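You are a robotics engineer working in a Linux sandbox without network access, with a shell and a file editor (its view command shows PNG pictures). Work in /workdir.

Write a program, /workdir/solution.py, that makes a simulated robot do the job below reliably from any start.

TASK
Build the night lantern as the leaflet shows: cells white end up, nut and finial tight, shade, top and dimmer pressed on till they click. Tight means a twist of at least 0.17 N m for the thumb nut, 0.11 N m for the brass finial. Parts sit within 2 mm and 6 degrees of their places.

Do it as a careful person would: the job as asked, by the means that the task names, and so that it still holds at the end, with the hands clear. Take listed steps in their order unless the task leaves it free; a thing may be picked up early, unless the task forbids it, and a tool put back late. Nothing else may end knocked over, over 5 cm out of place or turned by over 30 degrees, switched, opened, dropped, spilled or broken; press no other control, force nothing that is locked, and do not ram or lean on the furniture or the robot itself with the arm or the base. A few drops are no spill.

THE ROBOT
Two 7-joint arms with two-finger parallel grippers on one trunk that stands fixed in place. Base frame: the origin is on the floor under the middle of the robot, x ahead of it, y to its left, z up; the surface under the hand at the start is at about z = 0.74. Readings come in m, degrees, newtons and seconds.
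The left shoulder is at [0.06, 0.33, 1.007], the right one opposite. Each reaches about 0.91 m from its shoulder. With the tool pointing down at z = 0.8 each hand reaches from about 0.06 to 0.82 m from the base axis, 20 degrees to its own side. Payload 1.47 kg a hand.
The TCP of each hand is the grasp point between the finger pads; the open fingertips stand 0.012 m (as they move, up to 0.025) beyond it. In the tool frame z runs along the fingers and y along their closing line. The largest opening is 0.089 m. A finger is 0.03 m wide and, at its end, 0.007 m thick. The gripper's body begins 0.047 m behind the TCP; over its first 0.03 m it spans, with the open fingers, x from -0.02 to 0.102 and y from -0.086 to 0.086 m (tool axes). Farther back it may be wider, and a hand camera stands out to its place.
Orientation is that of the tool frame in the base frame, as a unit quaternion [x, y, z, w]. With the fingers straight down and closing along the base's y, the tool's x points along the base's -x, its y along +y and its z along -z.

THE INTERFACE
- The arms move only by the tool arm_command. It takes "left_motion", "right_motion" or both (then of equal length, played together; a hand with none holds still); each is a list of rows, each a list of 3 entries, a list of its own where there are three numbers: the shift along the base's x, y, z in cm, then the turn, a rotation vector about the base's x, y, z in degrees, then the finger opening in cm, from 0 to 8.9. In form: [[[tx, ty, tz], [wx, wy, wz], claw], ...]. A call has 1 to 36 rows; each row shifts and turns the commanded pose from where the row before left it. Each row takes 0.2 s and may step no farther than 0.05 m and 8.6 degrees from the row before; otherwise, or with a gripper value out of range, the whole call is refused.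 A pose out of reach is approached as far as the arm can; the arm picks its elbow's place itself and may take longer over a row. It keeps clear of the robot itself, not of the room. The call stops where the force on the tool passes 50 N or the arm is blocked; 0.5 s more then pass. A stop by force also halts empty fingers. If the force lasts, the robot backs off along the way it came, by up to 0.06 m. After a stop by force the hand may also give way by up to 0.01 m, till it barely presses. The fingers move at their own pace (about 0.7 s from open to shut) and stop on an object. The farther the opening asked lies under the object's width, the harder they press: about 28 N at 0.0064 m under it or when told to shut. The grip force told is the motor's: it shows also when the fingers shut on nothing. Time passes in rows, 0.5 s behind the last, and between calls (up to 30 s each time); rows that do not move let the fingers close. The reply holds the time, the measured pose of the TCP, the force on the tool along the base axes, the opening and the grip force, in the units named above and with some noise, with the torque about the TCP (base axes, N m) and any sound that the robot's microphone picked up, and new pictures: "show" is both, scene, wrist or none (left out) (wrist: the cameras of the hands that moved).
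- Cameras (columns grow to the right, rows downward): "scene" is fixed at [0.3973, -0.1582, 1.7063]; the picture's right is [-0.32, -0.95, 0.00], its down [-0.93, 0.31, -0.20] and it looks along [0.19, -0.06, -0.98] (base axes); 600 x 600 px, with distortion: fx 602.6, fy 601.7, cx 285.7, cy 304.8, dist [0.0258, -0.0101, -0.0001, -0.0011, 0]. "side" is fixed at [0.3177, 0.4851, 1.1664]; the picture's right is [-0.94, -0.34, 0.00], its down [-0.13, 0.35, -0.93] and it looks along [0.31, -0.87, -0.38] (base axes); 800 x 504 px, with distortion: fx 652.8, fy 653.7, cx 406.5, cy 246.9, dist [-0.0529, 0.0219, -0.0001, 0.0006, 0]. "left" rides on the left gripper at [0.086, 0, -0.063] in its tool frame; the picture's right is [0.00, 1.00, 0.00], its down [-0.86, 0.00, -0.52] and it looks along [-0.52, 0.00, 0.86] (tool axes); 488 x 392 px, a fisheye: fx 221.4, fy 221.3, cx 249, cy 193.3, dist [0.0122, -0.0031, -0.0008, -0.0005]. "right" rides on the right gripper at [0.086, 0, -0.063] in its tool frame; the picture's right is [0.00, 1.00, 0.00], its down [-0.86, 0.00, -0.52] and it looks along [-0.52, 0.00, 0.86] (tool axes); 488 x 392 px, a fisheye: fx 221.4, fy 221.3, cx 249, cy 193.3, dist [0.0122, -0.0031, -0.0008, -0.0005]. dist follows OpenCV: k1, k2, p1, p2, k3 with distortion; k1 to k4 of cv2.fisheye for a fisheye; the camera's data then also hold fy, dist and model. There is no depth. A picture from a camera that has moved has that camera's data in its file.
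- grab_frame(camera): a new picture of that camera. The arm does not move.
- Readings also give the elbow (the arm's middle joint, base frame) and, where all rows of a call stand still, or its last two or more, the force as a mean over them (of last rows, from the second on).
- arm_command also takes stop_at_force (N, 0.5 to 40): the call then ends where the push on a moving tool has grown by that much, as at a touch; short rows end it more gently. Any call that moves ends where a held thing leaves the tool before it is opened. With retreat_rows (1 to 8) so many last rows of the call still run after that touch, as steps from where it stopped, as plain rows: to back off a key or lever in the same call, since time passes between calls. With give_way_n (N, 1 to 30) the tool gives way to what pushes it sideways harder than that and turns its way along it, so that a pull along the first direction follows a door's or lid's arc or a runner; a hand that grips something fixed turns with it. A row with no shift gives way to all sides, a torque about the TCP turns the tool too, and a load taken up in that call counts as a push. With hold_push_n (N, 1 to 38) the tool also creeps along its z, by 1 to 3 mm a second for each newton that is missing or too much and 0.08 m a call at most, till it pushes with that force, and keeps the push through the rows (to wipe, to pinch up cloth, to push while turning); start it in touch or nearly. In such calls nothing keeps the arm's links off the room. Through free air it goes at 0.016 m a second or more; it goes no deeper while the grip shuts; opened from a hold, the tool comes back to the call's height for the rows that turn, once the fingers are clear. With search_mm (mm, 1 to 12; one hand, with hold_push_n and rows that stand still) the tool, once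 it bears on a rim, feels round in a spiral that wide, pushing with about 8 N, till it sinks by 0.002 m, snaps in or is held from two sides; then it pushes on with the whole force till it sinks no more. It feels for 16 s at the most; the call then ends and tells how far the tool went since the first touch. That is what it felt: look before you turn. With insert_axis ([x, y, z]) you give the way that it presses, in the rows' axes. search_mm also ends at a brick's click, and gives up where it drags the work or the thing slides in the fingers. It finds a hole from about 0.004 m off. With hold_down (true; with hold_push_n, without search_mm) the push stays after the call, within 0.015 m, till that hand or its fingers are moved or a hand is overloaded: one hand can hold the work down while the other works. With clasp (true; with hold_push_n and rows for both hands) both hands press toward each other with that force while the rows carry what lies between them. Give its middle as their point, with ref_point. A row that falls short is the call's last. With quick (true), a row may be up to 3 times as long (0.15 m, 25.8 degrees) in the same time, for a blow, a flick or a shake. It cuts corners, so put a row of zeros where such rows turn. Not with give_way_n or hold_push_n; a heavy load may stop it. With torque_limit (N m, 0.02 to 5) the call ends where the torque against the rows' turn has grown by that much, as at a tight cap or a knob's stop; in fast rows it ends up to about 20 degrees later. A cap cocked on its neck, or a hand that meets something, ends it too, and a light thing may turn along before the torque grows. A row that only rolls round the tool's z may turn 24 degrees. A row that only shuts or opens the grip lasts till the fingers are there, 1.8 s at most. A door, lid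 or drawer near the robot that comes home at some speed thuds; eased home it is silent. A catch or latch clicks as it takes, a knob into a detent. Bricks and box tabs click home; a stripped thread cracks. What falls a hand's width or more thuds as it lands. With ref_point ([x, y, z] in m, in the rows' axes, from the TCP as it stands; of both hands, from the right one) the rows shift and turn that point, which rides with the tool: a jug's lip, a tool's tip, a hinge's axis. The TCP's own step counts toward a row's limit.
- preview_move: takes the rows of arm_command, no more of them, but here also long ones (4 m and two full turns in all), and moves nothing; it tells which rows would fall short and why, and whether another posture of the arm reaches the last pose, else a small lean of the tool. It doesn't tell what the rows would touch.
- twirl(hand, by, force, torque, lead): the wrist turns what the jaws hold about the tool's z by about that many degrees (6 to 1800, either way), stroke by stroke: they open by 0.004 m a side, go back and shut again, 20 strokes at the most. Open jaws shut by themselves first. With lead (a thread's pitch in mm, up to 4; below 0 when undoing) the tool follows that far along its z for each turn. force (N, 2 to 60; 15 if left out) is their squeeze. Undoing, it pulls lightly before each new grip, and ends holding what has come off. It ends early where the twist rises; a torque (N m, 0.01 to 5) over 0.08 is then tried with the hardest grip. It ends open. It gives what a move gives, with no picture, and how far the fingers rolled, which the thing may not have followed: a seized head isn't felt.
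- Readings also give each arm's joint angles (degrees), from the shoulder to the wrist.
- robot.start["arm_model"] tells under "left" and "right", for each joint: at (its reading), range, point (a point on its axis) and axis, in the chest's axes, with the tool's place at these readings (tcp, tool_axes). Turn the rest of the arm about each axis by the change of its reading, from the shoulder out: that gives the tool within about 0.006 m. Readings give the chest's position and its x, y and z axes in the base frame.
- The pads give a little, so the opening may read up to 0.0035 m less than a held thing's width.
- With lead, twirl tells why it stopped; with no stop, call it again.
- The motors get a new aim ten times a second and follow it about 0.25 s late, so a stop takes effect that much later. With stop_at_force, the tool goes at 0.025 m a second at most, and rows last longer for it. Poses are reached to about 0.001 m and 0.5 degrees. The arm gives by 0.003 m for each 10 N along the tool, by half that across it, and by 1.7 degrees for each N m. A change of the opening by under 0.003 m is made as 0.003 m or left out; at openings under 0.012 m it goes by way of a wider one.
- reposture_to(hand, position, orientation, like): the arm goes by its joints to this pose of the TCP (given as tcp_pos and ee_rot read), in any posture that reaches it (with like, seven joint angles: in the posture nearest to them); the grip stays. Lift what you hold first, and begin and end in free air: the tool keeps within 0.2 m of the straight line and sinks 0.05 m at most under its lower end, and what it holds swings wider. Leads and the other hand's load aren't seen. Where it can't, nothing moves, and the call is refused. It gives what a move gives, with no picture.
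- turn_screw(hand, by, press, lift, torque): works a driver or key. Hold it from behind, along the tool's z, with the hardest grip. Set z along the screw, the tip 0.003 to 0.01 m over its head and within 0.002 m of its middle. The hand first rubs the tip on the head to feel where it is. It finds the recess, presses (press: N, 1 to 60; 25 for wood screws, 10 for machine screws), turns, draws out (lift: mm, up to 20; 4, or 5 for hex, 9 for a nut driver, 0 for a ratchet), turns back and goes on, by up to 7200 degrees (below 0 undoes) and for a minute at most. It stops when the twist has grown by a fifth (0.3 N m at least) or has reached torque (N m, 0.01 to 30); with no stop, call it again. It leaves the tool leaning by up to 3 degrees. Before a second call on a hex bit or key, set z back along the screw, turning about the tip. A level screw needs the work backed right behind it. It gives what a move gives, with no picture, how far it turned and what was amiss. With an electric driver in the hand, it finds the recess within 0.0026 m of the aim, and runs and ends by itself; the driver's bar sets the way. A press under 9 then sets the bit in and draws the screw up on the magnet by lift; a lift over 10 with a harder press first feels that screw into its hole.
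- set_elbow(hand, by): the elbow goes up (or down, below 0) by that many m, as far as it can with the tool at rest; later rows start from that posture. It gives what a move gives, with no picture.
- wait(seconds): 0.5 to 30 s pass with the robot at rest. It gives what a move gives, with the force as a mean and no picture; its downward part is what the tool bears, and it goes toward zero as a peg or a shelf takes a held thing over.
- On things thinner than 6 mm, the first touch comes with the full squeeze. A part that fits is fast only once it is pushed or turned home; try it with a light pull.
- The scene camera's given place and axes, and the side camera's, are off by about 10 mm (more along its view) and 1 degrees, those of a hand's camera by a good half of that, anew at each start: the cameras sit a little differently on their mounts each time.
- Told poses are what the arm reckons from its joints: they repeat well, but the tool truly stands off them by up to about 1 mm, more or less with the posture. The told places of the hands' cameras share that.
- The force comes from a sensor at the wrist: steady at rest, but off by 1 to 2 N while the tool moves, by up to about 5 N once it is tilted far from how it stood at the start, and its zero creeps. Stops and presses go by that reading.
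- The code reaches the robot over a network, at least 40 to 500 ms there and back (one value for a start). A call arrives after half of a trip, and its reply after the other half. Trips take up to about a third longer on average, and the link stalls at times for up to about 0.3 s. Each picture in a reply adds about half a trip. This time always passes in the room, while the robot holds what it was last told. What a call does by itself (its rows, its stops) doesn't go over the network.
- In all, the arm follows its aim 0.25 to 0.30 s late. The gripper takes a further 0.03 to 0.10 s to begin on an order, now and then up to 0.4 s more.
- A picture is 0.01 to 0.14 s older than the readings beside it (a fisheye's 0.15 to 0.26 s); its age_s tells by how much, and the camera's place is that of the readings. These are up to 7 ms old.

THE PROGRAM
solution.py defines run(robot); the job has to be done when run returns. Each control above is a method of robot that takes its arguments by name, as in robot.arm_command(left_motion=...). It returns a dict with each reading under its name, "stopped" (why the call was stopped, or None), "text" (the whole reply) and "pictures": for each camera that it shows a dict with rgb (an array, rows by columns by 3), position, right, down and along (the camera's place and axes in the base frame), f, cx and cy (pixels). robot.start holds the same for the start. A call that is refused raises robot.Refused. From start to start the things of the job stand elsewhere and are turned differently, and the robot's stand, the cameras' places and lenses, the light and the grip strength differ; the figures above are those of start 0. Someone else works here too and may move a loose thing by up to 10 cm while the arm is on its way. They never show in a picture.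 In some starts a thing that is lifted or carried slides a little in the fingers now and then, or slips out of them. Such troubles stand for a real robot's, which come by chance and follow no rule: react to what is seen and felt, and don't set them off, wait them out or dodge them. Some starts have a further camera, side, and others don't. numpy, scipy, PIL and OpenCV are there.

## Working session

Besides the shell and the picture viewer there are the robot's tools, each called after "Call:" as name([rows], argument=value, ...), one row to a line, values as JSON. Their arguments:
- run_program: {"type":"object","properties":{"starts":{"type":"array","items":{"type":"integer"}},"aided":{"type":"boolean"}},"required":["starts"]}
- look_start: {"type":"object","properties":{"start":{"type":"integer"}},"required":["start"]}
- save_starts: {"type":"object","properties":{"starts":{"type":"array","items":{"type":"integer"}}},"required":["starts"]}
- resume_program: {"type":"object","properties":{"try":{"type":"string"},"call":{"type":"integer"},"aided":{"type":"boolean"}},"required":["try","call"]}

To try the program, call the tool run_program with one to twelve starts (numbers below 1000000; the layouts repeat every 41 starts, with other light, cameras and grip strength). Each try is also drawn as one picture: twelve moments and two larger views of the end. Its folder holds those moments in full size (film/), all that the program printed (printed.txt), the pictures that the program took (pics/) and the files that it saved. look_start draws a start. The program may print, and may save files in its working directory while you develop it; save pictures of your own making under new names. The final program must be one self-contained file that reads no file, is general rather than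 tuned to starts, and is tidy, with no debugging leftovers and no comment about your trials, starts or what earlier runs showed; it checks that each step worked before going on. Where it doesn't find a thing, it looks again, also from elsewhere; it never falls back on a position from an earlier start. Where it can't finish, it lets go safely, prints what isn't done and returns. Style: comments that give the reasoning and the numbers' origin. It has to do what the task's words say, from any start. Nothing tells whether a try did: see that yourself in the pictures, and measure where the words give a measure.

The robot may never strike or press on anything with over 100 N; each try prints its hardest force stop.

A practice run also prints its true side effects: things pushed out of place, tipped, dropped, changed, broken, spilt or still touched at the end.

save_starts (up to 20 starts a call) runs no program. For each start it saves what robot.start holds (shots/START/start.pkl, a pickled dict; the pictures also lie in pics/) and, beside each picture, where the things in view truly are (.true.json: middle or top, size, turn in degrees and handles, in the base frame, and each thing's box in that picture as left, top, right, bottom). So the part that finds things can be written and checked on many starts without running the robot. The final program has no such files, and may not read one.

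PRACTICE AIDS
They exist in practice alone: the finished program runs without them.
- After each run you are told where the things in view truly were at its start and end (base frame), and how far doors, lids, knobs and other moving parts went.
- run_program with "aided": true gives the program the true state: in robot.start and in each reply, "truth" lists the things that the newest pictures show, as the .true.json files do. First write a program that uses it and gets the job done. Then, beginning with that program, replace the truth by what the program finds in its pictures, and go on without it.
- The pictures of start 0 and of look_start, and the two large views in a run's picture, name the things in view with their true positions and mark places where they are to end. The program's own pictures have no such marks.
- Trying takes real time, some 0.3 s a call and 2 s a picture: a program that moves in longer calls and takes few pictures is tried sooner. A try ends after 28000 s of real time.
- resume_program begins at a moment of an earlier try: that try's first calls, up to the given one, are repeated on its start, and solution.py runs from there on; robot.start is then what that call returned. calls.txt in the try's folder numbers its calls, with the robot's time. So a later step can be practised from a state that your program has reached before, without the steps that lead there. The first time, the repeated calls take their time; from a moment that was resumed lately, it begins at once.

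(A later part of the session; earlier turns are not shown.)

```bash
cd /workdir; cat src/a_head.py src/c_shape.py src/c2_parts.py src/d_view.py
```

```text
from functools import cached_property
from typing import NamedTuple

import numpy as np
import cv2
from scipy.optimize import linear_sum_assignment
from scipy.spatial.transform import Rotation

MM = 1e-3
UP = np.array([0.0, 0.0, 1.0])
TABLE_Z = 0.74  # told height of the table; the camera fit is tied to it


def unit(v):
    return v / (np.linalg.norm(v, axis=-1, keepdims=True) + 1e-12)


def turn(rotvec):
    """Rotation matrix of a rotation vector in radians."""
    return cv2.Rodrigues(np.asarray(rotvec, float))[0]


def about_z(degrees):
    return turn(UP * np.radians(degrees))


def rotvec_of(matrix):
    return Rotation.from_matrix(matrix).as_rotvec()


def wrap(degrees, period=360.0):
    return (degrees + period / 2) % period - period / 2


def bearing(v):
    return float(np.degrees(np.arctan2(v[1], v[0])))


def heading(degrees):
    return about_z(degrees)[:, 0]


def angle_between(a, b):
    return float(np.degrees(np.arccos(np.clip(unit(a) @ unit(b), -1, 1))))


class Solid:
    """A body of revolution about an upright axis through `at` (mm).

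    `outline` is its half section as (radius, height) in mm, running outward along the
    bottom, up the outside and back over the top. A third entry 0 marks a corner that
    shows no edge. A hollow solid is a hole cut out of the others."""
    CELL = 0.25 * MM  # grid of the inside test

    def __init__(self, outline, at=(0, 0, 0), hollow=False):
        self.outline = outline
        self.points = np.array([p[:2] for p in outline], float) * MM
        self.rings = [q for p, q in zip(outline, self.points) if p[0] > 0 and len(p) == 2]
        self.at = np.array(at, float) * MM
        self.hollow = hollow
        columns, rows = (self.points.max(0) / self.CELL).astype(int) + 8
        mask = np.zeros((rows + 4, columns), np.uint8)
        corners = np.round((self.points / self.CELL + [0, 4]) * 16).astype(np.int32)
        cv2.fillPoly(mask, [corners], 1, shift=4)
        # Half a millimetre is shaved off, so that a ray that only grazes is not hidden.
        shave = cv2.dilate if hollow else cv2.erode
        self.mask = shave(mask, np.ones((5, 5), np.uint8)) > 0

    def contains(self, points):
        r = np.hypot(points[..., 0] - self.at[0], points[..., 1] - self.at[1])
        column = np.minimum(r / self.CELL + 0.5, self.mask.shape[1] - 1).astype(int)
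        row = np.clip((points[..., 2] - self.at[2]) / self.CELL + 4.5, 0, self.mask.shape[0] - 1).astype(int)
        return self.mask[row, column]

    def edges(self, eye, spacing):
        """Points and tangents of the rims and of the outline as seen from `eye`."""
        points, tangents = [], []
        for r, z in self.rings:
            a = np.linspace(0, 2 * np.pi, max(12, int(2 * np.pi * r / spacing)), endpoint=False)
            points.append(np.c_[r * np.cos(a), r * np.sin(a), np.full(len(a), z)])
            tangents.append(np.c_[-np.sin(a), np.cos(a), np.zeros(len(a))])
        eye = eye - self.at
        for (r0, z0), (r1, z1) in zip(self.points, self.points[1:]):
            if self.hollow or z1 - z0 < 3 * MM or r0 == 0:
                continue
            # The two lines of a cone along which the rays from the eye graze it.
            c = (r0 + (r1 - r0) / (z1 - z0) * (eye[2] - z0)) / (np.hypot(*eye[:2]) + 1e-9)
            if abs(c) > 0.9:
                continue
            count = max(1, int((z1 - z0) / spacing))
            s = (np.arange(count)[:, None] + 0.5) / count
            for a in np.arctan2(eye[1], eye[0]) + np.array([1, -1]) * np.arccos(c):
                low = np.array([r0 * np.cos(a), r0 * np.sin(a), z0])
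                high = np.array([r1 * np.cos(a), r1 * np.sin(a), z1])
                points.append(low + s * (high - low))
                tangents.append(np.tile(unit(high - low), (count, 1)))
        if not points:
            return np.zeros((0, 3)), np.zeros((0, 3))
        return np.vstack(points) + self.at, np.vstack(tangents)


class Shape:
    """A part's form: solids with a common origin in the middle of its underside."""

    def __init__(self, *solids):
        self.solids = solids
        self.radius = max(s.points[:, 0].max() + np.hypot(*s.at[:2]) for s in solids)
        self.height = max(s.points[:, 1].max() + s.at[2] for s in solids)
        self.skin = np.vstack([s.edges(UP, 4 * MM)[0] for s in solids])  # points round its rims

    @cached_property
    def faces(self):
        """Points all over its main body, off the edges."""
        outline = self.solids[0].points
        rings = np.vstack([np.linspace(a, b, 3 + int(np.linalg.norm(b - a) / (5 * MM)))[1:-1]
                           for a, b in zip(outline, np.roll(outline, -1, axis=0)) if a[0] or b[0]])
        return np.array([heading(a) * r + UP * z for r, z in rings for a in range(0, 360, 15)])

    def contains(self, points):
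        inside = np.zeros(points.shape[:-1], bool)
        for solid in self.solids:
            inside = inside & ~solid.contains(points) if solid.hollow else inside | solid.contains(points)
        return inside

    def edges(self, eye, spacing):
        found = [s.edges(eye, spacing) for s in self.solids]
        return np.vstack([f[0] for f in found]), np.vstack([f[1] for f in found])


class Thing:
    """A shape at a pose in the base frame."""

    def __init__(self, name, position, rotation=None, shape=None):
        self.name = name
        self.shape = shape or SHAPES[name]
        self.position = np.array(position, float)
        self.rotation = np.eye(3) if rotation is None else np.array(rotation, float)

    @property
    def axis(self):
        return self.rotation[:, 2]

    @property
    def middle(self):
        return self.position + self.axis * self.shape.height / 2

    @property
    def bound(self):
        return np.hypot(self.shape.radius, self.shape.height / 2)

    @property
    def tilt(self):
        return angle_between(self.axis, UP)

    def copy(self):
        return Thing(self.name, self.position, self.rotation, self.shape)

    def local(self, points):
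        return (points - self.position) @ self.rotation

    def placed(self, points):
        return points @ self.rotation.T + self.position

    def move(self, step):
        """Shift by step[:3] and turn about the middle by step[3:]."""
        middle = self.middle
        self.rotation = turn(step[3:]) @ self.rotation
        self.position = middle + step[:3] - self.axis * self.shape.height / 2

    def hides(self, points, eye):
        """Which of the points this thing hides from the eye."""
        ray = unit(eye - points)
        along = np.einsum("ij,ij->i", self.middle - points, ray)
        miss = np.linalg.norm(points + ray * along[:, None] - self.middle, axis=1)
        near = (miss < self.bound) & (along > -self.bound)
        hidden = np.zeros(len(points), bool)
        if near.any():
            steps = np.arange(-self.bound, self.bound, 1.2 * MM)  # the thinnest wall is 2.4 mm
            t = np.clip(along[near, None] + steps, 0.6 * MM, np.linalg.norm(eye - points[near], axis=1)[:, None])
            walk = self.local(points[near])[:, None] + t[..., None] * (ray[near] @ self.rotation)[:, None]
            hidden[near] = self.shape.contains(walk).any(1)
        return hidden


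def gap(a, b):
    """The room between two upright things, seen from above."""
    return float(np.hypot(*(a.middle - b.middle)[:2]) - a.shape.radius - b.shape.radius)



# The kit. Outer sizes are the parts' own; rims, bores and steps were measured from
# pictures at close range and are good to about 0.2 mm.
def tube(inner, outer, height):
    return Shape(Solid([(inner, 0), (outer, 0), (outer, height), (inner, height)]))


PIN = heading(-90) * 44.0  # the dimmer's pin on the foot, mm
SOCKETS = [heading(90 + 120 * k) * 12.1 for k in range(3)]  # one lies opposite the pin
SHAPES = {
    "foot": Shape(Solid([(0, 0), (56, 0), (56, 13), (53, 16), (22.8, 16), (22.8, 34.7), (2.6, 35, 0), (2.6, 87), (0, 87)]),
                  Solid([(0, 15), (2.4, 15, 0), (2.4, 22.5), (0, 22.5)], PIN),
                  *(Solid([(0, 17), (7.75, 17, 0), (7.75, 35.2), (7.75, 36, 0), (0, 36)], at, hollow=True) for at in SOCKETS)),
    "cell": Shape(Solid([(0, 0), (7.2, 0), (7.2, 38.4), (7.2, 48.9), (2.7, 48.9, 0), (2.7, 50.2), (0, 50.2)])),
    "barrel": tube(23.4, 26.8, 52),
    "dimmer": Shape(Solid([(0, 0), (8.4, 0), (8.4, 14.3), (0, 15)])),
    "collar": tube(27.4, 30, 11.9),
    "plate": Shape(Solid([(3.4, 0), (27, 0), (27, 8.3), (22.4, 8), (22.6, 13.7), (20, 13.6), (19.9, 8.2), (3.4, 8)])),
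    "nut": Shape(Solid([(3.6, 0), (7, 0), (7, 6, 0), (12.3, 6), (12.3, 15.8), (3.6, 16)])),
    "filter": tube(15.9, 18.85, 34),
    "shade": Shape(Solid([(23.2, 0), (27, 0), (26.3, 18, 0), (25, 36, 0), (23.6, 52), (20.05, 52)])),
    "top": Shape(Solid([(0, 0), (19.7, 0), (19.7, 6, 0), (25, 6), (25, 14), (15, 17, 0), (2.3, 18.5, 0), (2.3, 26), (0, 26)])),
    "finial": Shape(Solid([(0, 0), (9, 0), (9, 12, 0), (12.5, 15.3), (12.5, 23.9), (8, 28.2), (0, 28.2)])),
}



class Fit(NamedTuple):
    """How a part is held and how it goes on."""
    width: float  # between the fingers
    tips: float  # the fingertips above its underside
    lowest: float  # any lower, they would meet the lantern or the part the palm
    highest: float  # any higher, they would not hold it
    entry: float  # its underside above the foot's, where it would strike a rim if it were off
    seat: float  # the same where it belongs
    onto: str  # the part that guides it
    finish: str


FITS = {name: Fit(*np.multiply(sizes, MM), onto, finish) for name, *sizes, onto, finish in [
    ("foot", 45.6, 21, 18, 28, 0, 0, "", ""),
    ("cell", 14.4, 34, 22, 42, 35, 16, "foot", "lower"),
    ("barrel", 53.6, 32, 22, 44, 35, 16, "foot", "lower"),
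    ("dimmer", 16.8, 4, 3, 8, 22.5, 16, "foot", "press"),
    ("collar", 60.0, 2, 1, 6, 68, 16, "barrel", "let fall"),
    ("plate", 53.6, 2, 0, 4, 87, 68, "foot", "lower"),
    ("nut", 24.2, 8, 6, 11, 87, 77, "foot", "screw"),
    ("filter", 37.7, 16, 8, 27, 82, 77, "plate", "lower"),
    ("shade", 48.5, 36, 26, 43, 82, 77, "plate", "press"),
    ("top", 49.7, 6.5, 3, 9, 129, 123, "shade", "press"),
    ("finial", 24.8, 13, 5, 19, 149, 141, "top", "screw")]}
# The leaflet's order, with each part's place on the foot (mm).
STEPS = ([("cell", socket) for socket in SOCKETS] + [("barrel", np.zeros(3)), ("dimmer", PIN)]
         + [(name, np.zeros(3)) for name in ("collar", "plate", "nut", "filter", "shade", "top", "finial")])

def tip_reach(opening):
    """How far the fingertips stand beyond the TCP.

    The fingers swing on links; a link of 55 mm gives the told 12 mm when open and 25 mm
    at the most."""
    return np.sqrt(0.055 ** 2 - (opening / 2 - 0.009) ** 2) - 0.030


def finger_boxes(opening):
    """The fingers as boxes (low corner, high corner) in the tool frame."""
    half, tip = opening / 2, tip_reach(opening)
    one_side = [((-0.015, half, tip - 0.045), (0.015, half + 0.007, tip)),  # pad
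                ((-0.015, half, tip - 0.062), (0.015, half + 0.013, tip - 0.008)),  # its back
                ((-0.018, half, -0.075), (0.018, half + 0.030, tip - 0.045))]  # links
    boxes = np.array(one_side)
    mirrored = boxes * [1, -1, 1]
    mirrored[:, :, 1] = mirrored[:, ::-1, 1].copy()
    return np.concatenate([boxes, mirrored])


MAT = np.array([70.0, 90.0, 58.0])  # the mat's red, green and blue where it is well lit
# The parts' colours, as shares of red, green and blue. Grey and black count as white.
TINTS = {"white": (0.35, 0.345, 0.305), "blue": (0.18, 0.24, 0.58), "green": (0.21, 0.57, 0.22), "brass": (0.52, 0.38, 0.10)}


class View:
    """A picture with its camera.

    `mount` is the camera's error as shift and turn in its own axes. All views of one
    camera share the array, so that they follow when it is fitted anew. `hand` is the tool's
    (position, axes, opening) for a camera that rides on a gripper."""

    def __init__(self, picture, mount, hand=None):
        self.picture, self.mount, self.hand = picture, mount, hand
        self.told_position = np.array(picture["position"], float)
        self.told_axes = np.array([picture["right"], picture["down"], picture["along"]], float).T
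        self.fisheye = picture.get("model") == "fisheye"
        self.focal = np.array([picture["f"], picture.get("fy", picture["f"])])
        self.centre = np.array([picture["cx"], picture["cy"]])
        self.dist = np.array(picture.get("dist", np.zeros(5)), float)
        self.rgb = np.asarray(picture["rgb"], np.float32)
        # Edges are taken relative to the brightness round them, so that one in the hand's
        # shadow counts like one in the light; the offset keeps dark grain from counting.
        self.tone = cv2.GaussianBlur(self.rgb, (0, 0), 0.6) + 25

    @property
    def eye(self):
        return self.told_position + self.told_axes @ self.mount[:3]

    @property
    def axes(self):
        return self.told_axes @ turn(self.mount[3:])

    def pixels(self, points):
        c = (points - self.eye) @ self.axes
        k = self.dist
        if self.fisheye:
            r = np.hypot(c[..., 0], c[..., 1]) + 1e-12
            t = np.arctan2(r, c[..., 2])
            bent = t * np.polyval([k[3], k[2], k[1], k[0], 1], t * t)
            flat = c[..., :2] * (bent / r)[..., None]
        else:
            x, y = (c[..., i] / np.maximum(c[..., 2], 1e-3) for i in (0, 1))
            r2 = np.minimum(x * x + y * y, 1.0)
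            radial = np.polyval([k[4], k[1], k[0], 1], r2)
            flat = np.stack([x * radial + 2 * k[2] * x * y + k[3] * (r2 + 2 * x * x),
                             y * radial + k[2] * (r2 + 2 * y * y) + 2 * k[3] * x * y], -1)
        return flat * self.focal + self.centre

    def rays(self, pixels):
        pixels = np.asarray(pixels, float).reshape(-1, 1, 2)
        matrix = np.array([[self.focal[0], 0, self.centre[0]], [0, self.focal[1], self.centre[1]], [0, 0, 1]])
        undistort = cv2.fisheye.undistortPoints if self.fisheye else cv2.undistortPoints
        flat = undistort(pixels, matrix, self.dist).reshape(-1, 2)
        return np.c_[flat, np.ones(len(flat))] @ self.axes.T

    def on_plane(self, pixels, z):
        """Where the rays through the pixels meet the level plane at height z."""
        rays = self.rays(pixels)
        return self.eye + rays * ((z - self.eye[2]) / np.minimum(rays[:, 2], -1e-3))[:, None]

    def in_frame(self, pixels, margin=4):
        rows, columns = self.rgb.shape[:2]
        inside = (pixels > margin).all(-1) & (pixels < [columns - 1 - margin, rows - 1 - margin]).all(-1)
        if self.fisheye:  # the image circle is as wide as the picture
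            inside &= np.linalg.norm(pixels - self.centre, axis=-1) < columns / 2 - 8 - margin
        return inside

    def behind_hand(self, points, margin=1.0 * MM):
        """Which points the camera's own gripper hides."""
        if self.hand is None:
            return np.zeros(len(points), bool)
        position, axes, opening = self.hand
        boxes = np.concatenate([finger_boxes(opening), [((-0.04, -0.06, -0.2), (0.02, 0.06, -0.043))]])
        start = (self.eye - position) @ axes
        ray = ((points - self.eye) @ axes)[:, None] + 1e-12
        a, b = (boxes[:, 0] - margin - start) / ray, (boxes[:, 1] + margin - start) / ray
        enter, leave = np.minimum(a, b).max(-1), np.maximum(a, b).min(-1)
        return ((enter < leave) & (enter < 1) & (leave > 0)).any(1)

    def shows(self, points, things=()):
        """Which points are in the picture and hidden neither by the hand nor by the things."""
        seen = self.in_frame(self.pixels(points)) & ~self.behind_hand(points)
        for thing in things:
            seen[seen] = ~thing.hides(points[seen], self.eye)
        return seen

    def scale_at(self, point):
        """Metres to a pixel."""
        return np.linalg.norm(point - self.eye) / self.focal[0]

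    def sample(self, image, pixels, mode=cv2.INTER_LINEAR):
        grid = pixels.reshape(len(pixels), -1, 2).astype(np.float32)
        values = cv2.remap(image, grid, None, mode, borderMode=cv2.BORDER_REPLICATE)
        return values.reshape(pixels.shape[:-1] + image.shape[2:])

    @cached_property
    def clear(self):
        """The part of the picture that shows the room, not the hand or the lens's rim."""
        rows, columns = self.rgb.shape[:2]
        pixels = np.stack(np.meshgrid(np.arange(1.5, columns, 4), np.arange(1.5, rows, 4)), -1)
        hidden = self.behind_hand(self.eye + self.rays(pixels), margin=3 * MM).reshape(pixels.shape[:2])
        return cv2.resize(np.float32(self.in_frame(pixels) & ~hidden), (columns, rows))

    @cached_property
    def colours(self):
        """The picture with the light's colour and strength taken out, as the mat shows them."""
        rgb = cv2.GaussianBlur(self.rgb, (0, 0), 0.8)
        red, green, blue = cv2.split(rgb)
        mat = rgb[(green > 1.12 * red) & (green > 1.15 * blue) & (green > 15)]
        lit = mat[mat[:, 1] >= np.median(mat[:, 1])] if len(mat) > 100 else MAT[None]
        return rgb * np.float32(MAT / np.median(lit, axis=0))

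    @cached_property
    def trust(self):
        """How much each pixel's colour counts: little in the arm's shadow, where grain drowns it."""
        light = cv2.dilate(cv2.blur(self.colours[..., 1], (7, 7)), np.ones((21, 21), np.uint8)) / MAT[1]
        return np.float32(np.clip(light, 0.4, 1) ** 2 * self.clear)

    @cached_property
    def mat(self):
        """Where the picture surely shows the mat: within 0.06 rad of its hue, and not too dark to tell."""
        return np.float32((unit(self.colours) @ unit(MAT) > np.cos(0.06)) & (self.colours[..., 1] > 20)) * self.clear

    @cached_property
    def tints(self):
        """For each pixel and tint, how far its colour has gone from the mat's toward that tint (0 to 1)."""
        mat = MAT / MAT.sum()
        away = (self.colours + 10 * mat) / (self.colours.sum(-1, keepdims=True) + 10) - mat  # dark grain counts as mat
        ways = np.array(list(TINTS.values())) - mat
        share = away @ ways.T / (ways ** 2).sum(1)
        return np.float32(np.clip(2 * share - 0.4, 0, 1) * (unit(away) @ unit(ways).T > 0.85))
```

```bash
cd /workdir; cat src/e_fit.py src/f_find.py src/g_room.py src/h_arm.py
```

```text
EDGE_HALF = 0.035  # slope of the tone, per pixel, at which an edge counts half


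def saturate(slope):
    return slope / (slope + EDGE_HALF)


def disc_of(radius):
    """The whole-numbered points within a radius."""
    span = np.arange(-round(radius), round(radius) + 1.0)
    points = np.stack(np.meshgrid(span, span), -1).reshape(-1, 2)
    return points[np.linalg.norm(points, axis=1) <= radius + 0.5]


def robust_step(jacobian, residuals, weights, spreads, scales):
    """Least squares with a prior (`spreads`), heeding ever less what is off by more than the scale."""
    step = np.zeros(len(spreads))
    for scale in scales:
        w = weights / (1 + ((residuals - jacobian @ step) / scale) ** 2) ** 2
        step = np.linalg.solve((jacobian.T * w) @ jacobian + np.diag(np.power(spreads, -2.0)), (jacobian.T * w) @ residuals)
    return step


class Outline:
    """The edges of a thing that a view shows, with their normals in the picture."""

    def __init__(self, view, thing, others=(), spacing=2.5):
        self.view, self.thing = view, thing
        points, tangents = thing.shape.edges(thing.local(view.eye), spacing * view.scale_at(thing.middle))
        seen = view.shows(thing.placed(points), [thing, *others])
        self.local, tangents = points[seen], tangents[seen] @ thing.rotation.T
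        self.count = len(self.local)
        self.pixels = view.pixels(self.points)
        self.along = unit(view.pixels(self.points + tangents * 0.1 * MM) - self.pixels)
        self.normals = self.along[:, ::-1] * [1, -1]

    @property
    def points(self):
        return self.thing.placed(self.local)

    def contrast(self, shifts):
        """Mean edge strength across the outline, less that along it, for shifts in pixels."""
        view = self.view
        at = self.pixels[:, None] + shifts
        total = 0
        for sign, way in ((1, self.normals), (-1, self.along)):
            step = 0.8 * way[:, None]
            ahead, behind = view.sample(view.tone, at + step), view.sample(view.tone, at - step)
            slope = (ahead - behind) / (0.8 * (ahead + behind))
            total = total + sign * saturate(np.linalg.norm(slope, axis=-1))
        return total.mean(0)

    def slide(self, reach):
        """Lay the outline where it fits the picture best, up to `reach` pixels away."""
        shifts = disc_of(reach)
        self.pixels = self.pixels + shifts[np.argmax(self.contrast(shifts))]

    def measure(self, reach):
        """Find the picture's edge next to each point, to a fraction of a pixel."""
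        offsets = np.arange(-reach - 1, reach + 1.01, 0.5)
        line = self.pixels[:, None] + offsets[:, None] * self.normals[:, None]
        tone = sum(self.view.sample(self.view.tone, line + s * self.along[:, None], cv2.INTER_CUBIC)
                   for s in (-1.0, 0.0, 1.0)) / 3
        slope = np.linalg.norm((tone[:, 2:] - tone[:, :-2]) / tone.mean(1, keepdims=True), axis=-1)
        left, mid, right = slope[:, :-2], slope[:, 1:-1], slope[:, 2:]
        offsets = offsets[2:-2]
        merit = saturate(mid) * ((mid >= left) & (mid > right)) * np.exp(-0.5 * (offsets / reach) ** 2)
        rows, best = np.arange(self.count), merit.argmax(1)
        a, b, c = left[rows, best], mid[rows, best], right[rows, best]
        offset = offsets[best] + np.clip(0.25 * (a - c) / np.minimum(a - 2 * b + c, -1e-9), -0.25, 0.25)
        self.found = self.pixels + offset[:, None] * self.normals
        self.weights = saturate(b) ** 2 * (merit[rows, best] > 0)

    def residuals(self):
        return np.einsum("ij,ij->i", self.found - self.view.pixels(self.points), self.normals)

    def slopes(self):
        """Pixels across each edge for a metre that its point moves along x, y and z."""
        moved = self.view.pixels(self.points[:, None] + np.eye(3) * 1e-5) - self.view.pixels(self.points)[:, None]
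        return np.einsum("ikj,ij->ik", moved, self.normals) / 1e-5


# What a fit may change: rows of (shift, turn) in the base frame.
ON_TABLE = np.eye(6)[[0, 1]]
ON_TABLE_TURNING = np.eye(6)[[0, 1, 5]]
IN_SPACE = np.eye(6)[[0, 1, 2]]


def outlines_of(thing, views, others=(), spacing=2.5):
    """The thing's outlines in the views that show enough of it from near enough."""
    near = (v for v in views if np.linalg.norm(v.eye - thing.middle) < 0.42)
    others = [t for t in others if t is not thing]
    return [o for o in (Outline(v, thing, others, spacing) for v in near) if o.count >= 8]


def snap(thing, views, steps, others=()):
    """Move the thing by that one of the small steps (shift, turn) which lays it best on the views' edges."""
    total = np.zeros(len(steps))
    for outline in outlines_of(thing, views, others, spacing=4.0):
        points = outline.points[:, None]
        moved = points + steps[:, :3] + np.cross(steps[:, 3:], points - thing.middle)
        total += outline.count * outline.contrast(outline.view.pixels(moved) - outline.pixels[:, None])
    if total.any():
        thing.move(steps[np.argmax(total)])


def slides(reach):
    """Steps of a millimetre on the level, out to a reach."""
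    return disc_of(reach / MM) * MM @ ON_TABLE


def refine(thing, views, freedom=ON_TABLE, others=(), reaches=(2.5, 1.5, 1.5)):
    """Fit the thing's pose to the edges in the views; returns their mean contrast."""
    outlines = []
    for reach in reaches:
        outlines = outlines_of(thing, views, others)
        if not outlines:
            return 0.0
        for outline in outlines:
            outline.measure(reach)
        slopes = np.vstack([o.slopes() for o in outlines])
        levers = np.vstack([o.points for o in outlines]) - thing.middle
        jacobian = np.c_[slopes, np.cross(levers, slopes)] @ freedom.T
        residuals = np.concatenate([o.residuals() for o in outlines])
        weights = np.concatenate([o.weights for o in outlines])
        spreads = np.abs(freedom) @ ([0.01] * 3 + [0.2] * 3)  # a weak pull holds what the edges leave open
        step = robust_step(jacobian, residuals, weights, spreads, reach * np.array([1.0, 0.7, 0.5, 0.5]))
        thing.move(step @ freedom)
    return float(np.average([o.contrast(np.zeros((1, 2)))[0] for o in outlines], weights=[o.count for o in outlines]))


def calibrate(views, things, slack=0.0):
    """One round of fitting the camera's mount and the things' places on the table together.

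    With a slack (m), each outline is first sought that far from where it is expected."""
    size = 6 + 3 * len(things) + 3 * len(views)
    jacobians, outlines = [], []
    for i, thing in enumerate(things):
        for outline in outlines_of(thing, views, things):
            view = outline.view
            if slack:
                outline.slide(slack / view.scale_at(thing.middle))
            outline.measure(2.0)
            slopes, jacobian = outline.slopes(), np.zeros((outline.count, size))
            jacobian[:, :6] = -np.c_[slopes @ view.told_axes, np.cross(outline.points - view.eye, slopes) @ view.axes]
            jacobian[:, 6 + 3 * i:][:, :3] = np.c_[slopes[:, :2], np.cross(outline.points - thing.middle, slopes)[:, 2]]
            jacobian[:, 6 + 3 * (len(things) + views.index(view)):][:, :3] = -slopes  # the arm's own error there
            jacobians.append(jacobian)
            outlines.append(outline)
    if not outlines:
        return
    spreads = np.r_[[0.01] * 3, [0.003 if slack else 0.01] * 3, [0.01, 0.01, 0.1] * len(things), [0.3 * MM] * 3 * len(views)]
    step = robust_step(np.vstack(jacobians), np.concatenate([o.residuals() for o in outlines]),
                       np.concatenate([o.weights for o in outlines]), spreads, np.geomspace(2 + 2 * slack / MM, 1, 8))
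    views[0].mount += step[:6]
    for i, thing in enumerate(things):
        thing.move(step[6 + 3 * i:][:3] @ ON_TABLE_TURNING)


LEVELS = (7 * MM, 22 * MM, 44 * MM)
# Each part's tint at these heights.
COATS = {"foot": ["blue"], "cell": ["green", "green", "white"], "barrel": ["blue"] * 3, "dimmer": ["white"],
         "collar": ["brass"], "plate": ["white"], "nut": ["brass"], "filter": ["brass"] * 2, "shade": ["white"] * 3,
         "top": ["white"], "finial": ["brass"] * 2}


def coat_share(thing, views, others):
    """How much of what the views show of the thing has its colour (0 to 1)."""
    faces, coats = thing.shape.faces, COATS[thing.name]
    levels = np.abs(faces[:, 2:] - LEVELS[:len(coats)]).argmin(1)
    tints = np.array([list(TINTS).index(coat) for coat in coats])[levels]
    shares = []
    for view in views:
        seen = view.shows(thing.placed(faces), [thing, *others])
        if seen.any():
            shares += list(view.sample(view.tints, view.pixels(thing.placed(faces[seen])))[np.arange(seen.sum()), tints[seen]])
    return float(np.mean(shares)) if shares else 0.0


class Search:
    """Finds parts that stand on the mat: by colour where they may be, by their edges whether they are."""

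    def __init__(self, room, views):
        self.room, self.views = room, views
        self.maps = []  # per level, the mean tint that the views show at each spot
        for level in LEVELS:
            grid, tints, weights = room.grid(TABLE_Z + level), 0, 0.02
            for view in views:
                pixels = view.pixels(grid)
                weight = view.sample(view.trust, pixels) * np.exp(-(np.linalg.norm(grid - view.eye, axis=-1) / 0.4) ** 6)
                tints, weights = tints + view.sample(view.tints, pixels) * weight[..., None], weights + weight[..., None]
            self.maps.append(np.float32(tints / weights))

    def likeness(self, name):
        """For each spot: how much of the part's tint lies where the part would be, less that round it."""
        shape, cell = SHAPES[name], self.room.CELL
        span = np.arange(-int(shape.radius / cell) - 7, int(shape.radius / cell) + 8) * cell
        x, y = np.meshgrid(span, span)

        def mean(level, tint, mask):
            return cv2.filter2D(self.maps[level][..., list(TINTS).index(tint)], -1, np.float32(mask / mask.sum()))
        inside = [mean(i, tint, shape.contains(np.stack([x, y, np.full_like(x, LEVELS[i])], -1))) for i, tint in enumerate(COATS[name])]
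        halo = np.abs(np.hypot(x, y) - shape.radius - 9 * MM) < 4 * MM
        return np.mean(inside, axis=0) - mean(0, COATS[name][0], halo)

    def peaks(self, name, count):
        room, grid = self.room, self.room.grid()
        likeness = self.likeness(name) * (room.Y > room.wall - 0.02) * (room.X[:, None] > room.front)
        likeness *= room.apart(SHAPES[name].radius)
        for _ in range(count):
            best = np.unravel_index(np.argmax(likeness), likeness.shape)
            if likeness[best] < 0.15:
                return
            yield Thing(name, grid[best]), float(likeness[best])
            likeness[np.linalg.norm(grid - grid[best], axis=-1) < SHAPES[name].radius + 10 * MM] = 0

    def parts(self, names, taken=()):
        """The best match of the named parts to spots that no taken thing stands on; what is not found is left out."""
        spots, found = [], {}
        for name in dict.fromkeys(names):
            for thing, likeness in self.peaks(name, names.count(name) + 7):
                if any(gap(thing, t) < -4 * MM for t in taken):
                    continue
                snap(thing, self.views, slides(5 * MM))
                score = refine(thing, self.views, others=taken) * likeness ** 0.5
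                if score < 0.16:  # true parts score 0.18 to 0.4, other things up to 0.14
                    continue
                spot = next((i for i, t in enumerate(spots) if gap(thing, t) < 0), len(spots))
                spots += [thing] * (spot == len(spots))
                found[name, spot] = max(found.get((name, spot), (0, None)), (score, thing), key=lambda f: f[0])
        # Plate and top, nut and finial are alike; each fits its own spot better than the other does.
        scores = np.array([[found.get((name, i), (0,))[0] for i in range(len(spots))] for name in names])
        pairs = zip(*linear_sum_assignment(scores, maximize=True))
        return [found[names[row], spot][1] for row, spot in pairs if scores[row, spot] > 0]



class Room:
    """What the arms must keep clear of: the wall, and a height map of the table."""
    CELL = 2 * MM
    X = np.arange(0.2, 1.1, CELL)  # covers what either hand can reach
    Y = np.arange(-0.75, 0.5, CELL)

    def __init__(self):
        self.wall = self.front = None  # y of the wall on the right, x of the mat's near edge
        self.clutter = np.zeros((len(self.X), len(self.Y)), np.float32)  # all that is no lantern part
        self.things = []
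        self.maps = {}  # the height maps last asked for

    def grid(self, z=TABLE_Z):
        return np.stack(np.broadcast_arrays(self.X[:, None], self.Y, z), -1)

    def cells(self, points):
        return (np.clip(np.round((points[..., 0] - self.X[0]) / self.CELL), 0, len(self.X) - 1).astype(int),
                np.clip(np.round((points[..., 1] - self.Y[0]) / self.CELL), 0, len(self.Y) - 1).astype(int))

    def chart(self, views, doubt=0.0):
        """Map the wall and the clutter: what no view shows as mat is taken to be in the way."""
        mat, grid = np.zeros(self.clutter.shape, np.uint8), self.grid()
        for view in views:
            steep = unit(view.eye - grid)[..., 2] > 0.5  # flatter rays magnify the camera's error
            mat |= (view.sample(view.mat, view.pixels(grid)) > 0.5) & steep
        mat = cv2.morphologyEx(mat, cv2.MORPH_OPEN, np.ones((3, 3), np.uint8))
        _, labels, stats, _ = cv2.connectedComponentsWithStats(mat)
        mat = labels == 1 + np.argmax(stats[1:, cv2.CC_STAT_AREA])
        # Things hide bits of the mat's edges, so an edge is where the outermost quarter of it lies.
        right = np.percentile(self.Y[mat.argmax(1)][mat.any(1)], 25)
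        self.front = np.percentile(self.X[mat.argmax(0)][mat.any(0)], 25)
        self.wall = right - 0.013 + doubt  # a wooden rim lies between mat and wall
        free = mat | (self.X[:, None] < self.front + 0.01) | (self.Y < right + 0.006)
        # Heights are not measured. The leaflets lean back at 54 degrees up to 0.27 m, and
        # the small things of the other kit are less than 0.07 m tall.
        depth = self.X[:, None] - np.maximum.accumulate(np.where(free, self.X[:, None], 0))
        self.clutter = np.float32(np.clip(1.5 * depth, 0.07, 0.28) * ~free)
        self.maps = {}

    def apart(self, radius):
        """Where a thing of this radius would have mostly bare mat round it, as a leaflet's edge has not."""
        span = np.arange(-radius - 0.03, radius + 0.03, self.CELL)
        ring = np.abs(np.hypot(span[:, None], span) - radius - 0.018) < 0.01
        return cv2.filter2D(np.float32(self.clutter == 0), -1, np.float32(ring / ring.sum())) > 0.6

    def explain(self, things):
        """Take known things, and the bits of mat that they hide, out of the clutter."""
        self.things = things
        blocked = np.uint8(self.clutter > 0)
        for thing in things:
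            blocked[np.linalg.norm((self.grid() - thing.middle)[..., :2], axis=-1) < thing.bound + 0.01] = 0
        self.clutter *= cv2.morphologyEx(blocked, cv2.MORPH_OPEN, np.ones((3, 3), np.uint8))
        self.maps = {}

    def stamped(self, things):
        """The height map with the things in it, drawn as piles of discs from the bottom up."""
        discs = []
        for thing in things:
            tilt, toward = np.radians(thing.tilt), bearing(thing.axis)
            for solid in (s for s in thing.shape.solids if not s.hollow):
                for a, b in zip(solid.points, solid.points[1:]):
                    for r, z in np.linspace(a, b, 2 + int(abs(b[1] - a[1]) / (4 * MM))):
                        x, y, z = thing.placed(solid.at + UP * z)
                        discs.append((z + r * np.sin(tilt) - TABLE_Z, y - self.Y[0], x - self.X[0],
                                      max(r * abs(np.cos(tilt)), min(r, 3 * MM)), r, toward))
        heights = np.zeros_like(self.clutter)
        for height, *sizes, toward in sorted(discs):
            column, row, short, long = (int(size / self.CELL * 16) for size in sizes)
            cv2.ellipse(heights, (column, row), (short, long), 90 - toward, 0, 360, float(height), -1, shift=4)
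        return np.maximum(heights, self.clutter)

    def heights(self, margin, without=()):
        """The height map with everything widened by the margin."""
        things, width = [t for t in self.things if t not in without], int(round(margin / self.CELL))
        key = width, *((t.shape, *t.position, *t.axis) for t in things)
        if key not in self.maps:
            disc = cv2.getStructuringElement(cv2.MORPH_ELLIPSE, (2 * width + 1,) * 2)
            heights = cv2.dilate(self.heights(0, without), disc) if width else self.stamped(things)
            self.maps = dict(list(self.maps.items())[-30:] + [(key, heights)])
        return self.maps[key]

    def headroom(self, points, margin, without=()):
        """How far the lowest of the points stays above what lies under it."""
        return float((points[:, 2] - TABLE_Z - self.heights(margin, without)[self.cells(points)]).min())


OPEN = 0.089


def tool_axes(side, lean=0.0):
    """The tool pointing down with its camera at the bearing `side`; a lean raises the camera."""
    c, s = np.cos(np.radians(lean)), np.sin(np.radians(lean))
    x, z = heading(side) * c + UP * s, heading(side) * s - UP * c
    return np.c_[x, np.cross(z, x), z]


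def box_skin(low, high, spacing):
    """Points on the faces of a box."""
    lines = [np.linspace(a, b, 2 + int((b - a) / spacing)) for a, b in zip(low, high)]
    points = np.stack(np.meshgrid(*lines), -1).reshape(-1, 3)
    return points[(np.isclose(points, low) | np.isclose(points, high)).any(1)]


_skins = {}


def hand_skin(opening):
    """Points all over the gripper, in the tool frame."""
    key = round(opening / MM)
    if key not in _skins:
        wide = max(0.055, opening / 2 + 0.042)  # the links: 86 mm as told when open
        body = [((-0.020, -wide, -0.085), (0.020, wide, -0.047)),
                ((-0.044, -0.052, -0.150), (0.040, 0.052, -0.085)),
                ((0.066, -0.018, -0.082), (0.102, 0.018, -0.047)),  # camera
                ((0.020, -0.008, -0.120), (0.080, 0.008, -0.070))]  # its bracket
        _skins[key] = np.vstack([box_skin(*b, 5 * MM) for b in finger_boxes(opening)] + [box_skin(*b, 9 * MM) for b in body])
    return _skins[key]


class Kinematics:
    """An arm's joints, from the model that the robot tells."""

    def __init__(self, start, hand):
        model, chest = start["arm_model"][hand], np.array(start["chest position"])
        self.inward = 1 if hand == "right" else -1  # along y; the arms mirror each other
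        self.at = np.array(model["at"])
        self.range = np.array(model["range"])
        self.points, self.axes = np.array(model["point"]) + chest, unit(np.array(model["axis"]))
        self.tcp, self.tool = np.array(model["tcp"]) + chest, np.array(model["tool_axes"]).T
        self.shoulder = self.points[0]

    def forward(self, joints):
        """The joints' points and axes, and the tool's position and axes."""
        rotation, shift = np.eye(3), np.zeros(3)
        points, axes = np.empty((7, 3)), np.empty((7, 3))
        for i, change in enumerate(np.radians(joints - self.at)):
            points[i], axes[i] = rotation @ self.points[i] + shift, rotation @ self.axes[i]
            step = turn(axes[i] * change)
            rotation, shift = step @ rotation, step @ (shift - points[i]) + points[i]
        return points, axes, rotation @ self.tcp + shift, rotation @ self.tool

    def swivel(self, points):
        """Degrees that the elbow leans inward, about the line from shoulder to wrist."""
        line, elbow = unit(points[4] - points[0]), points[3] - points[0]
        up = unit(UP - line * line[2])
        return self.inward * np.degrees(np.arctan2(elbow @ np.cross(up, line), elbow @ up))

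    def step(self, joints, position, rotation):
        """Jacobian and pose error at these joints."""
        points, axes, tcp, tool = self.forward(joints)
        jacobian = np.vstack([np.cross(axes, tcp - points).T, axes.T])
        return jacobian, np.r_[position - tcp, cv2.Rodrigues(rotation @ tool.T)[0].ravel()], points, axes

    def solve(self, position, rotation, swivel, near):
        """Joints for a pose with the elbow at `swivel`, or None."""
        if np.linalg.norm(position - 0.25 * rotation[:, 2] - self.shoulder) > 0.73:
            return None  # the wrist, 0.25 m behind the TCP, is beyond the stretched arm's 0.73 m
        toward = self.inward * bearing(position - self.points[0])
        # A typical posture for a tool that points down, turned toward the place.
        joints = np.array([toward - 2.2 * swivel, -45, 2.2 * swivel, 90, swivel, 70, 0.0])
        if abs(swivel) < 60:
            joints[[0, 2]] = toward - np.sign(swivel) * 110, np.sign(swivel) * 110
        _, axes, _, tool = self.forward(joints)
        joints[6] = np.degrees(np.arctan2(np.cross(tool[:, 0], rotation[:, 0]) @ axes[6], tool[:, 0] @ rotation[:, 0]))
        for _ in range(25):
            jacobian, error, points, axes = self.step(joints, position, rotation)
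            now = self.swivel(points)
            error = np.r_[error, np.radians(swivel - now)]
            if np.abs(error).max() < 1e-4:
                break
            row = np.zeros(7)
            for i in range(4):  # only the first four joints move elbow and wrist
                moved = points.copy()
                moved[i + 1:] += np.cross(axes[i], points[i + 1:] - points[i]) * 1e-4
                row[i] = np.radians(self.swivel(moved) - now) / 1e-4
            jacobian = np.vstack([jacobian, row])
            change = np.linalg.solve(jacobian.T @ jacobian + 1e-5 * np.eye(7), jacobian.T @ error)
            joints = joints + np.degrees(change) * min(1, 0.5 / np.abs(change).max())
        else:
            return None
        # The shoulder gives the same elbow in two ways.
        both = [wrap(joints), wrap(joints * [1, -1, 1, 1, 1, 1, 1] + [180, 0, 180, 0, 0, 0, 0])]
        both = [q for q in both if self.within(q)]
        return min(both, key=lambda q: np.abs(q - near)[:3].sum()) if both else None

    def within(self, joints, margin=10):
        # The elbow is straight at 21 degrees, and within 12 of that it hardly moves the hand;
        # folded beyond 162 the robot refuses the pose.
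        return bool((joints > self.range[:, 0] + margin).all() and (joints < self.range[:, 1] - margin).all()
                    and 33 < joints[3] < 162)

    def follow(self, joints, position, rotation, count=8):
        """The postures along a straight move: the arm takes the least turn of its joints."""
        _, _, start, tool = self.forward(joints)
        swing, path = rotvec_of(rotation @ tool.T), []
        for s in np.linspace(0, 1, count + 1)[1:]:
            for _ in range(3):
                jacobian, error, _, _ = self.step(joints, start + s * (position - start), turn(s * swing) @ tool)
                joints = joints + np.degrees(jacobian.T @ np.linalg.solve(jacobian @ jacobian.T + 1e-4 * np.eye(6), error))
            path.append(joints)
        return path

    def balls(self, joints):
        """Centres and radii of balls that cover the links, as pictures of the arm show them.

        The elbow's housing ends 0.135 m outward of its joint, the wrist's 0.125 m."""
        points, axes, tcp, tool = self.forward(joints)
        shoulder, elbow, wrist = points[0], points[3], points[4]
        out4, out6 = -self.inward * axes[3], -self.inward * axes[5]
        along = axes[4] * np.sign(axes[4] @ (wrist - elbow))
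        flange = tcp - tool[:, 2] * 0.17
        chains = [(0.060, [shoulder, points[2]]),
                  (0.050, [elbow - 0.04 * out4, elbow + 0.09 * out4, wrist - 0.22 * along, wrist - 0.15 * along]),
                  (0.036, [wrist - 0.15 * along, wrist - 0.08 * along + 0.085 * out6, wrist + 0.09 * out6]),
                  (0.046, [wrist + 0.075 * out6, wrist - 0.01 * out6, tcp - tool[:, 2] * 0.255, flange])]
        centres = [np.vstack([np.linspace(a, b, 4) for a, b in zip(c, c[1:])]) for _, c in chains]
        return np.vstack(centres), np.concatenate([np.full(len(c), r) for c, (r, _) in zip(centres, chains)])
```

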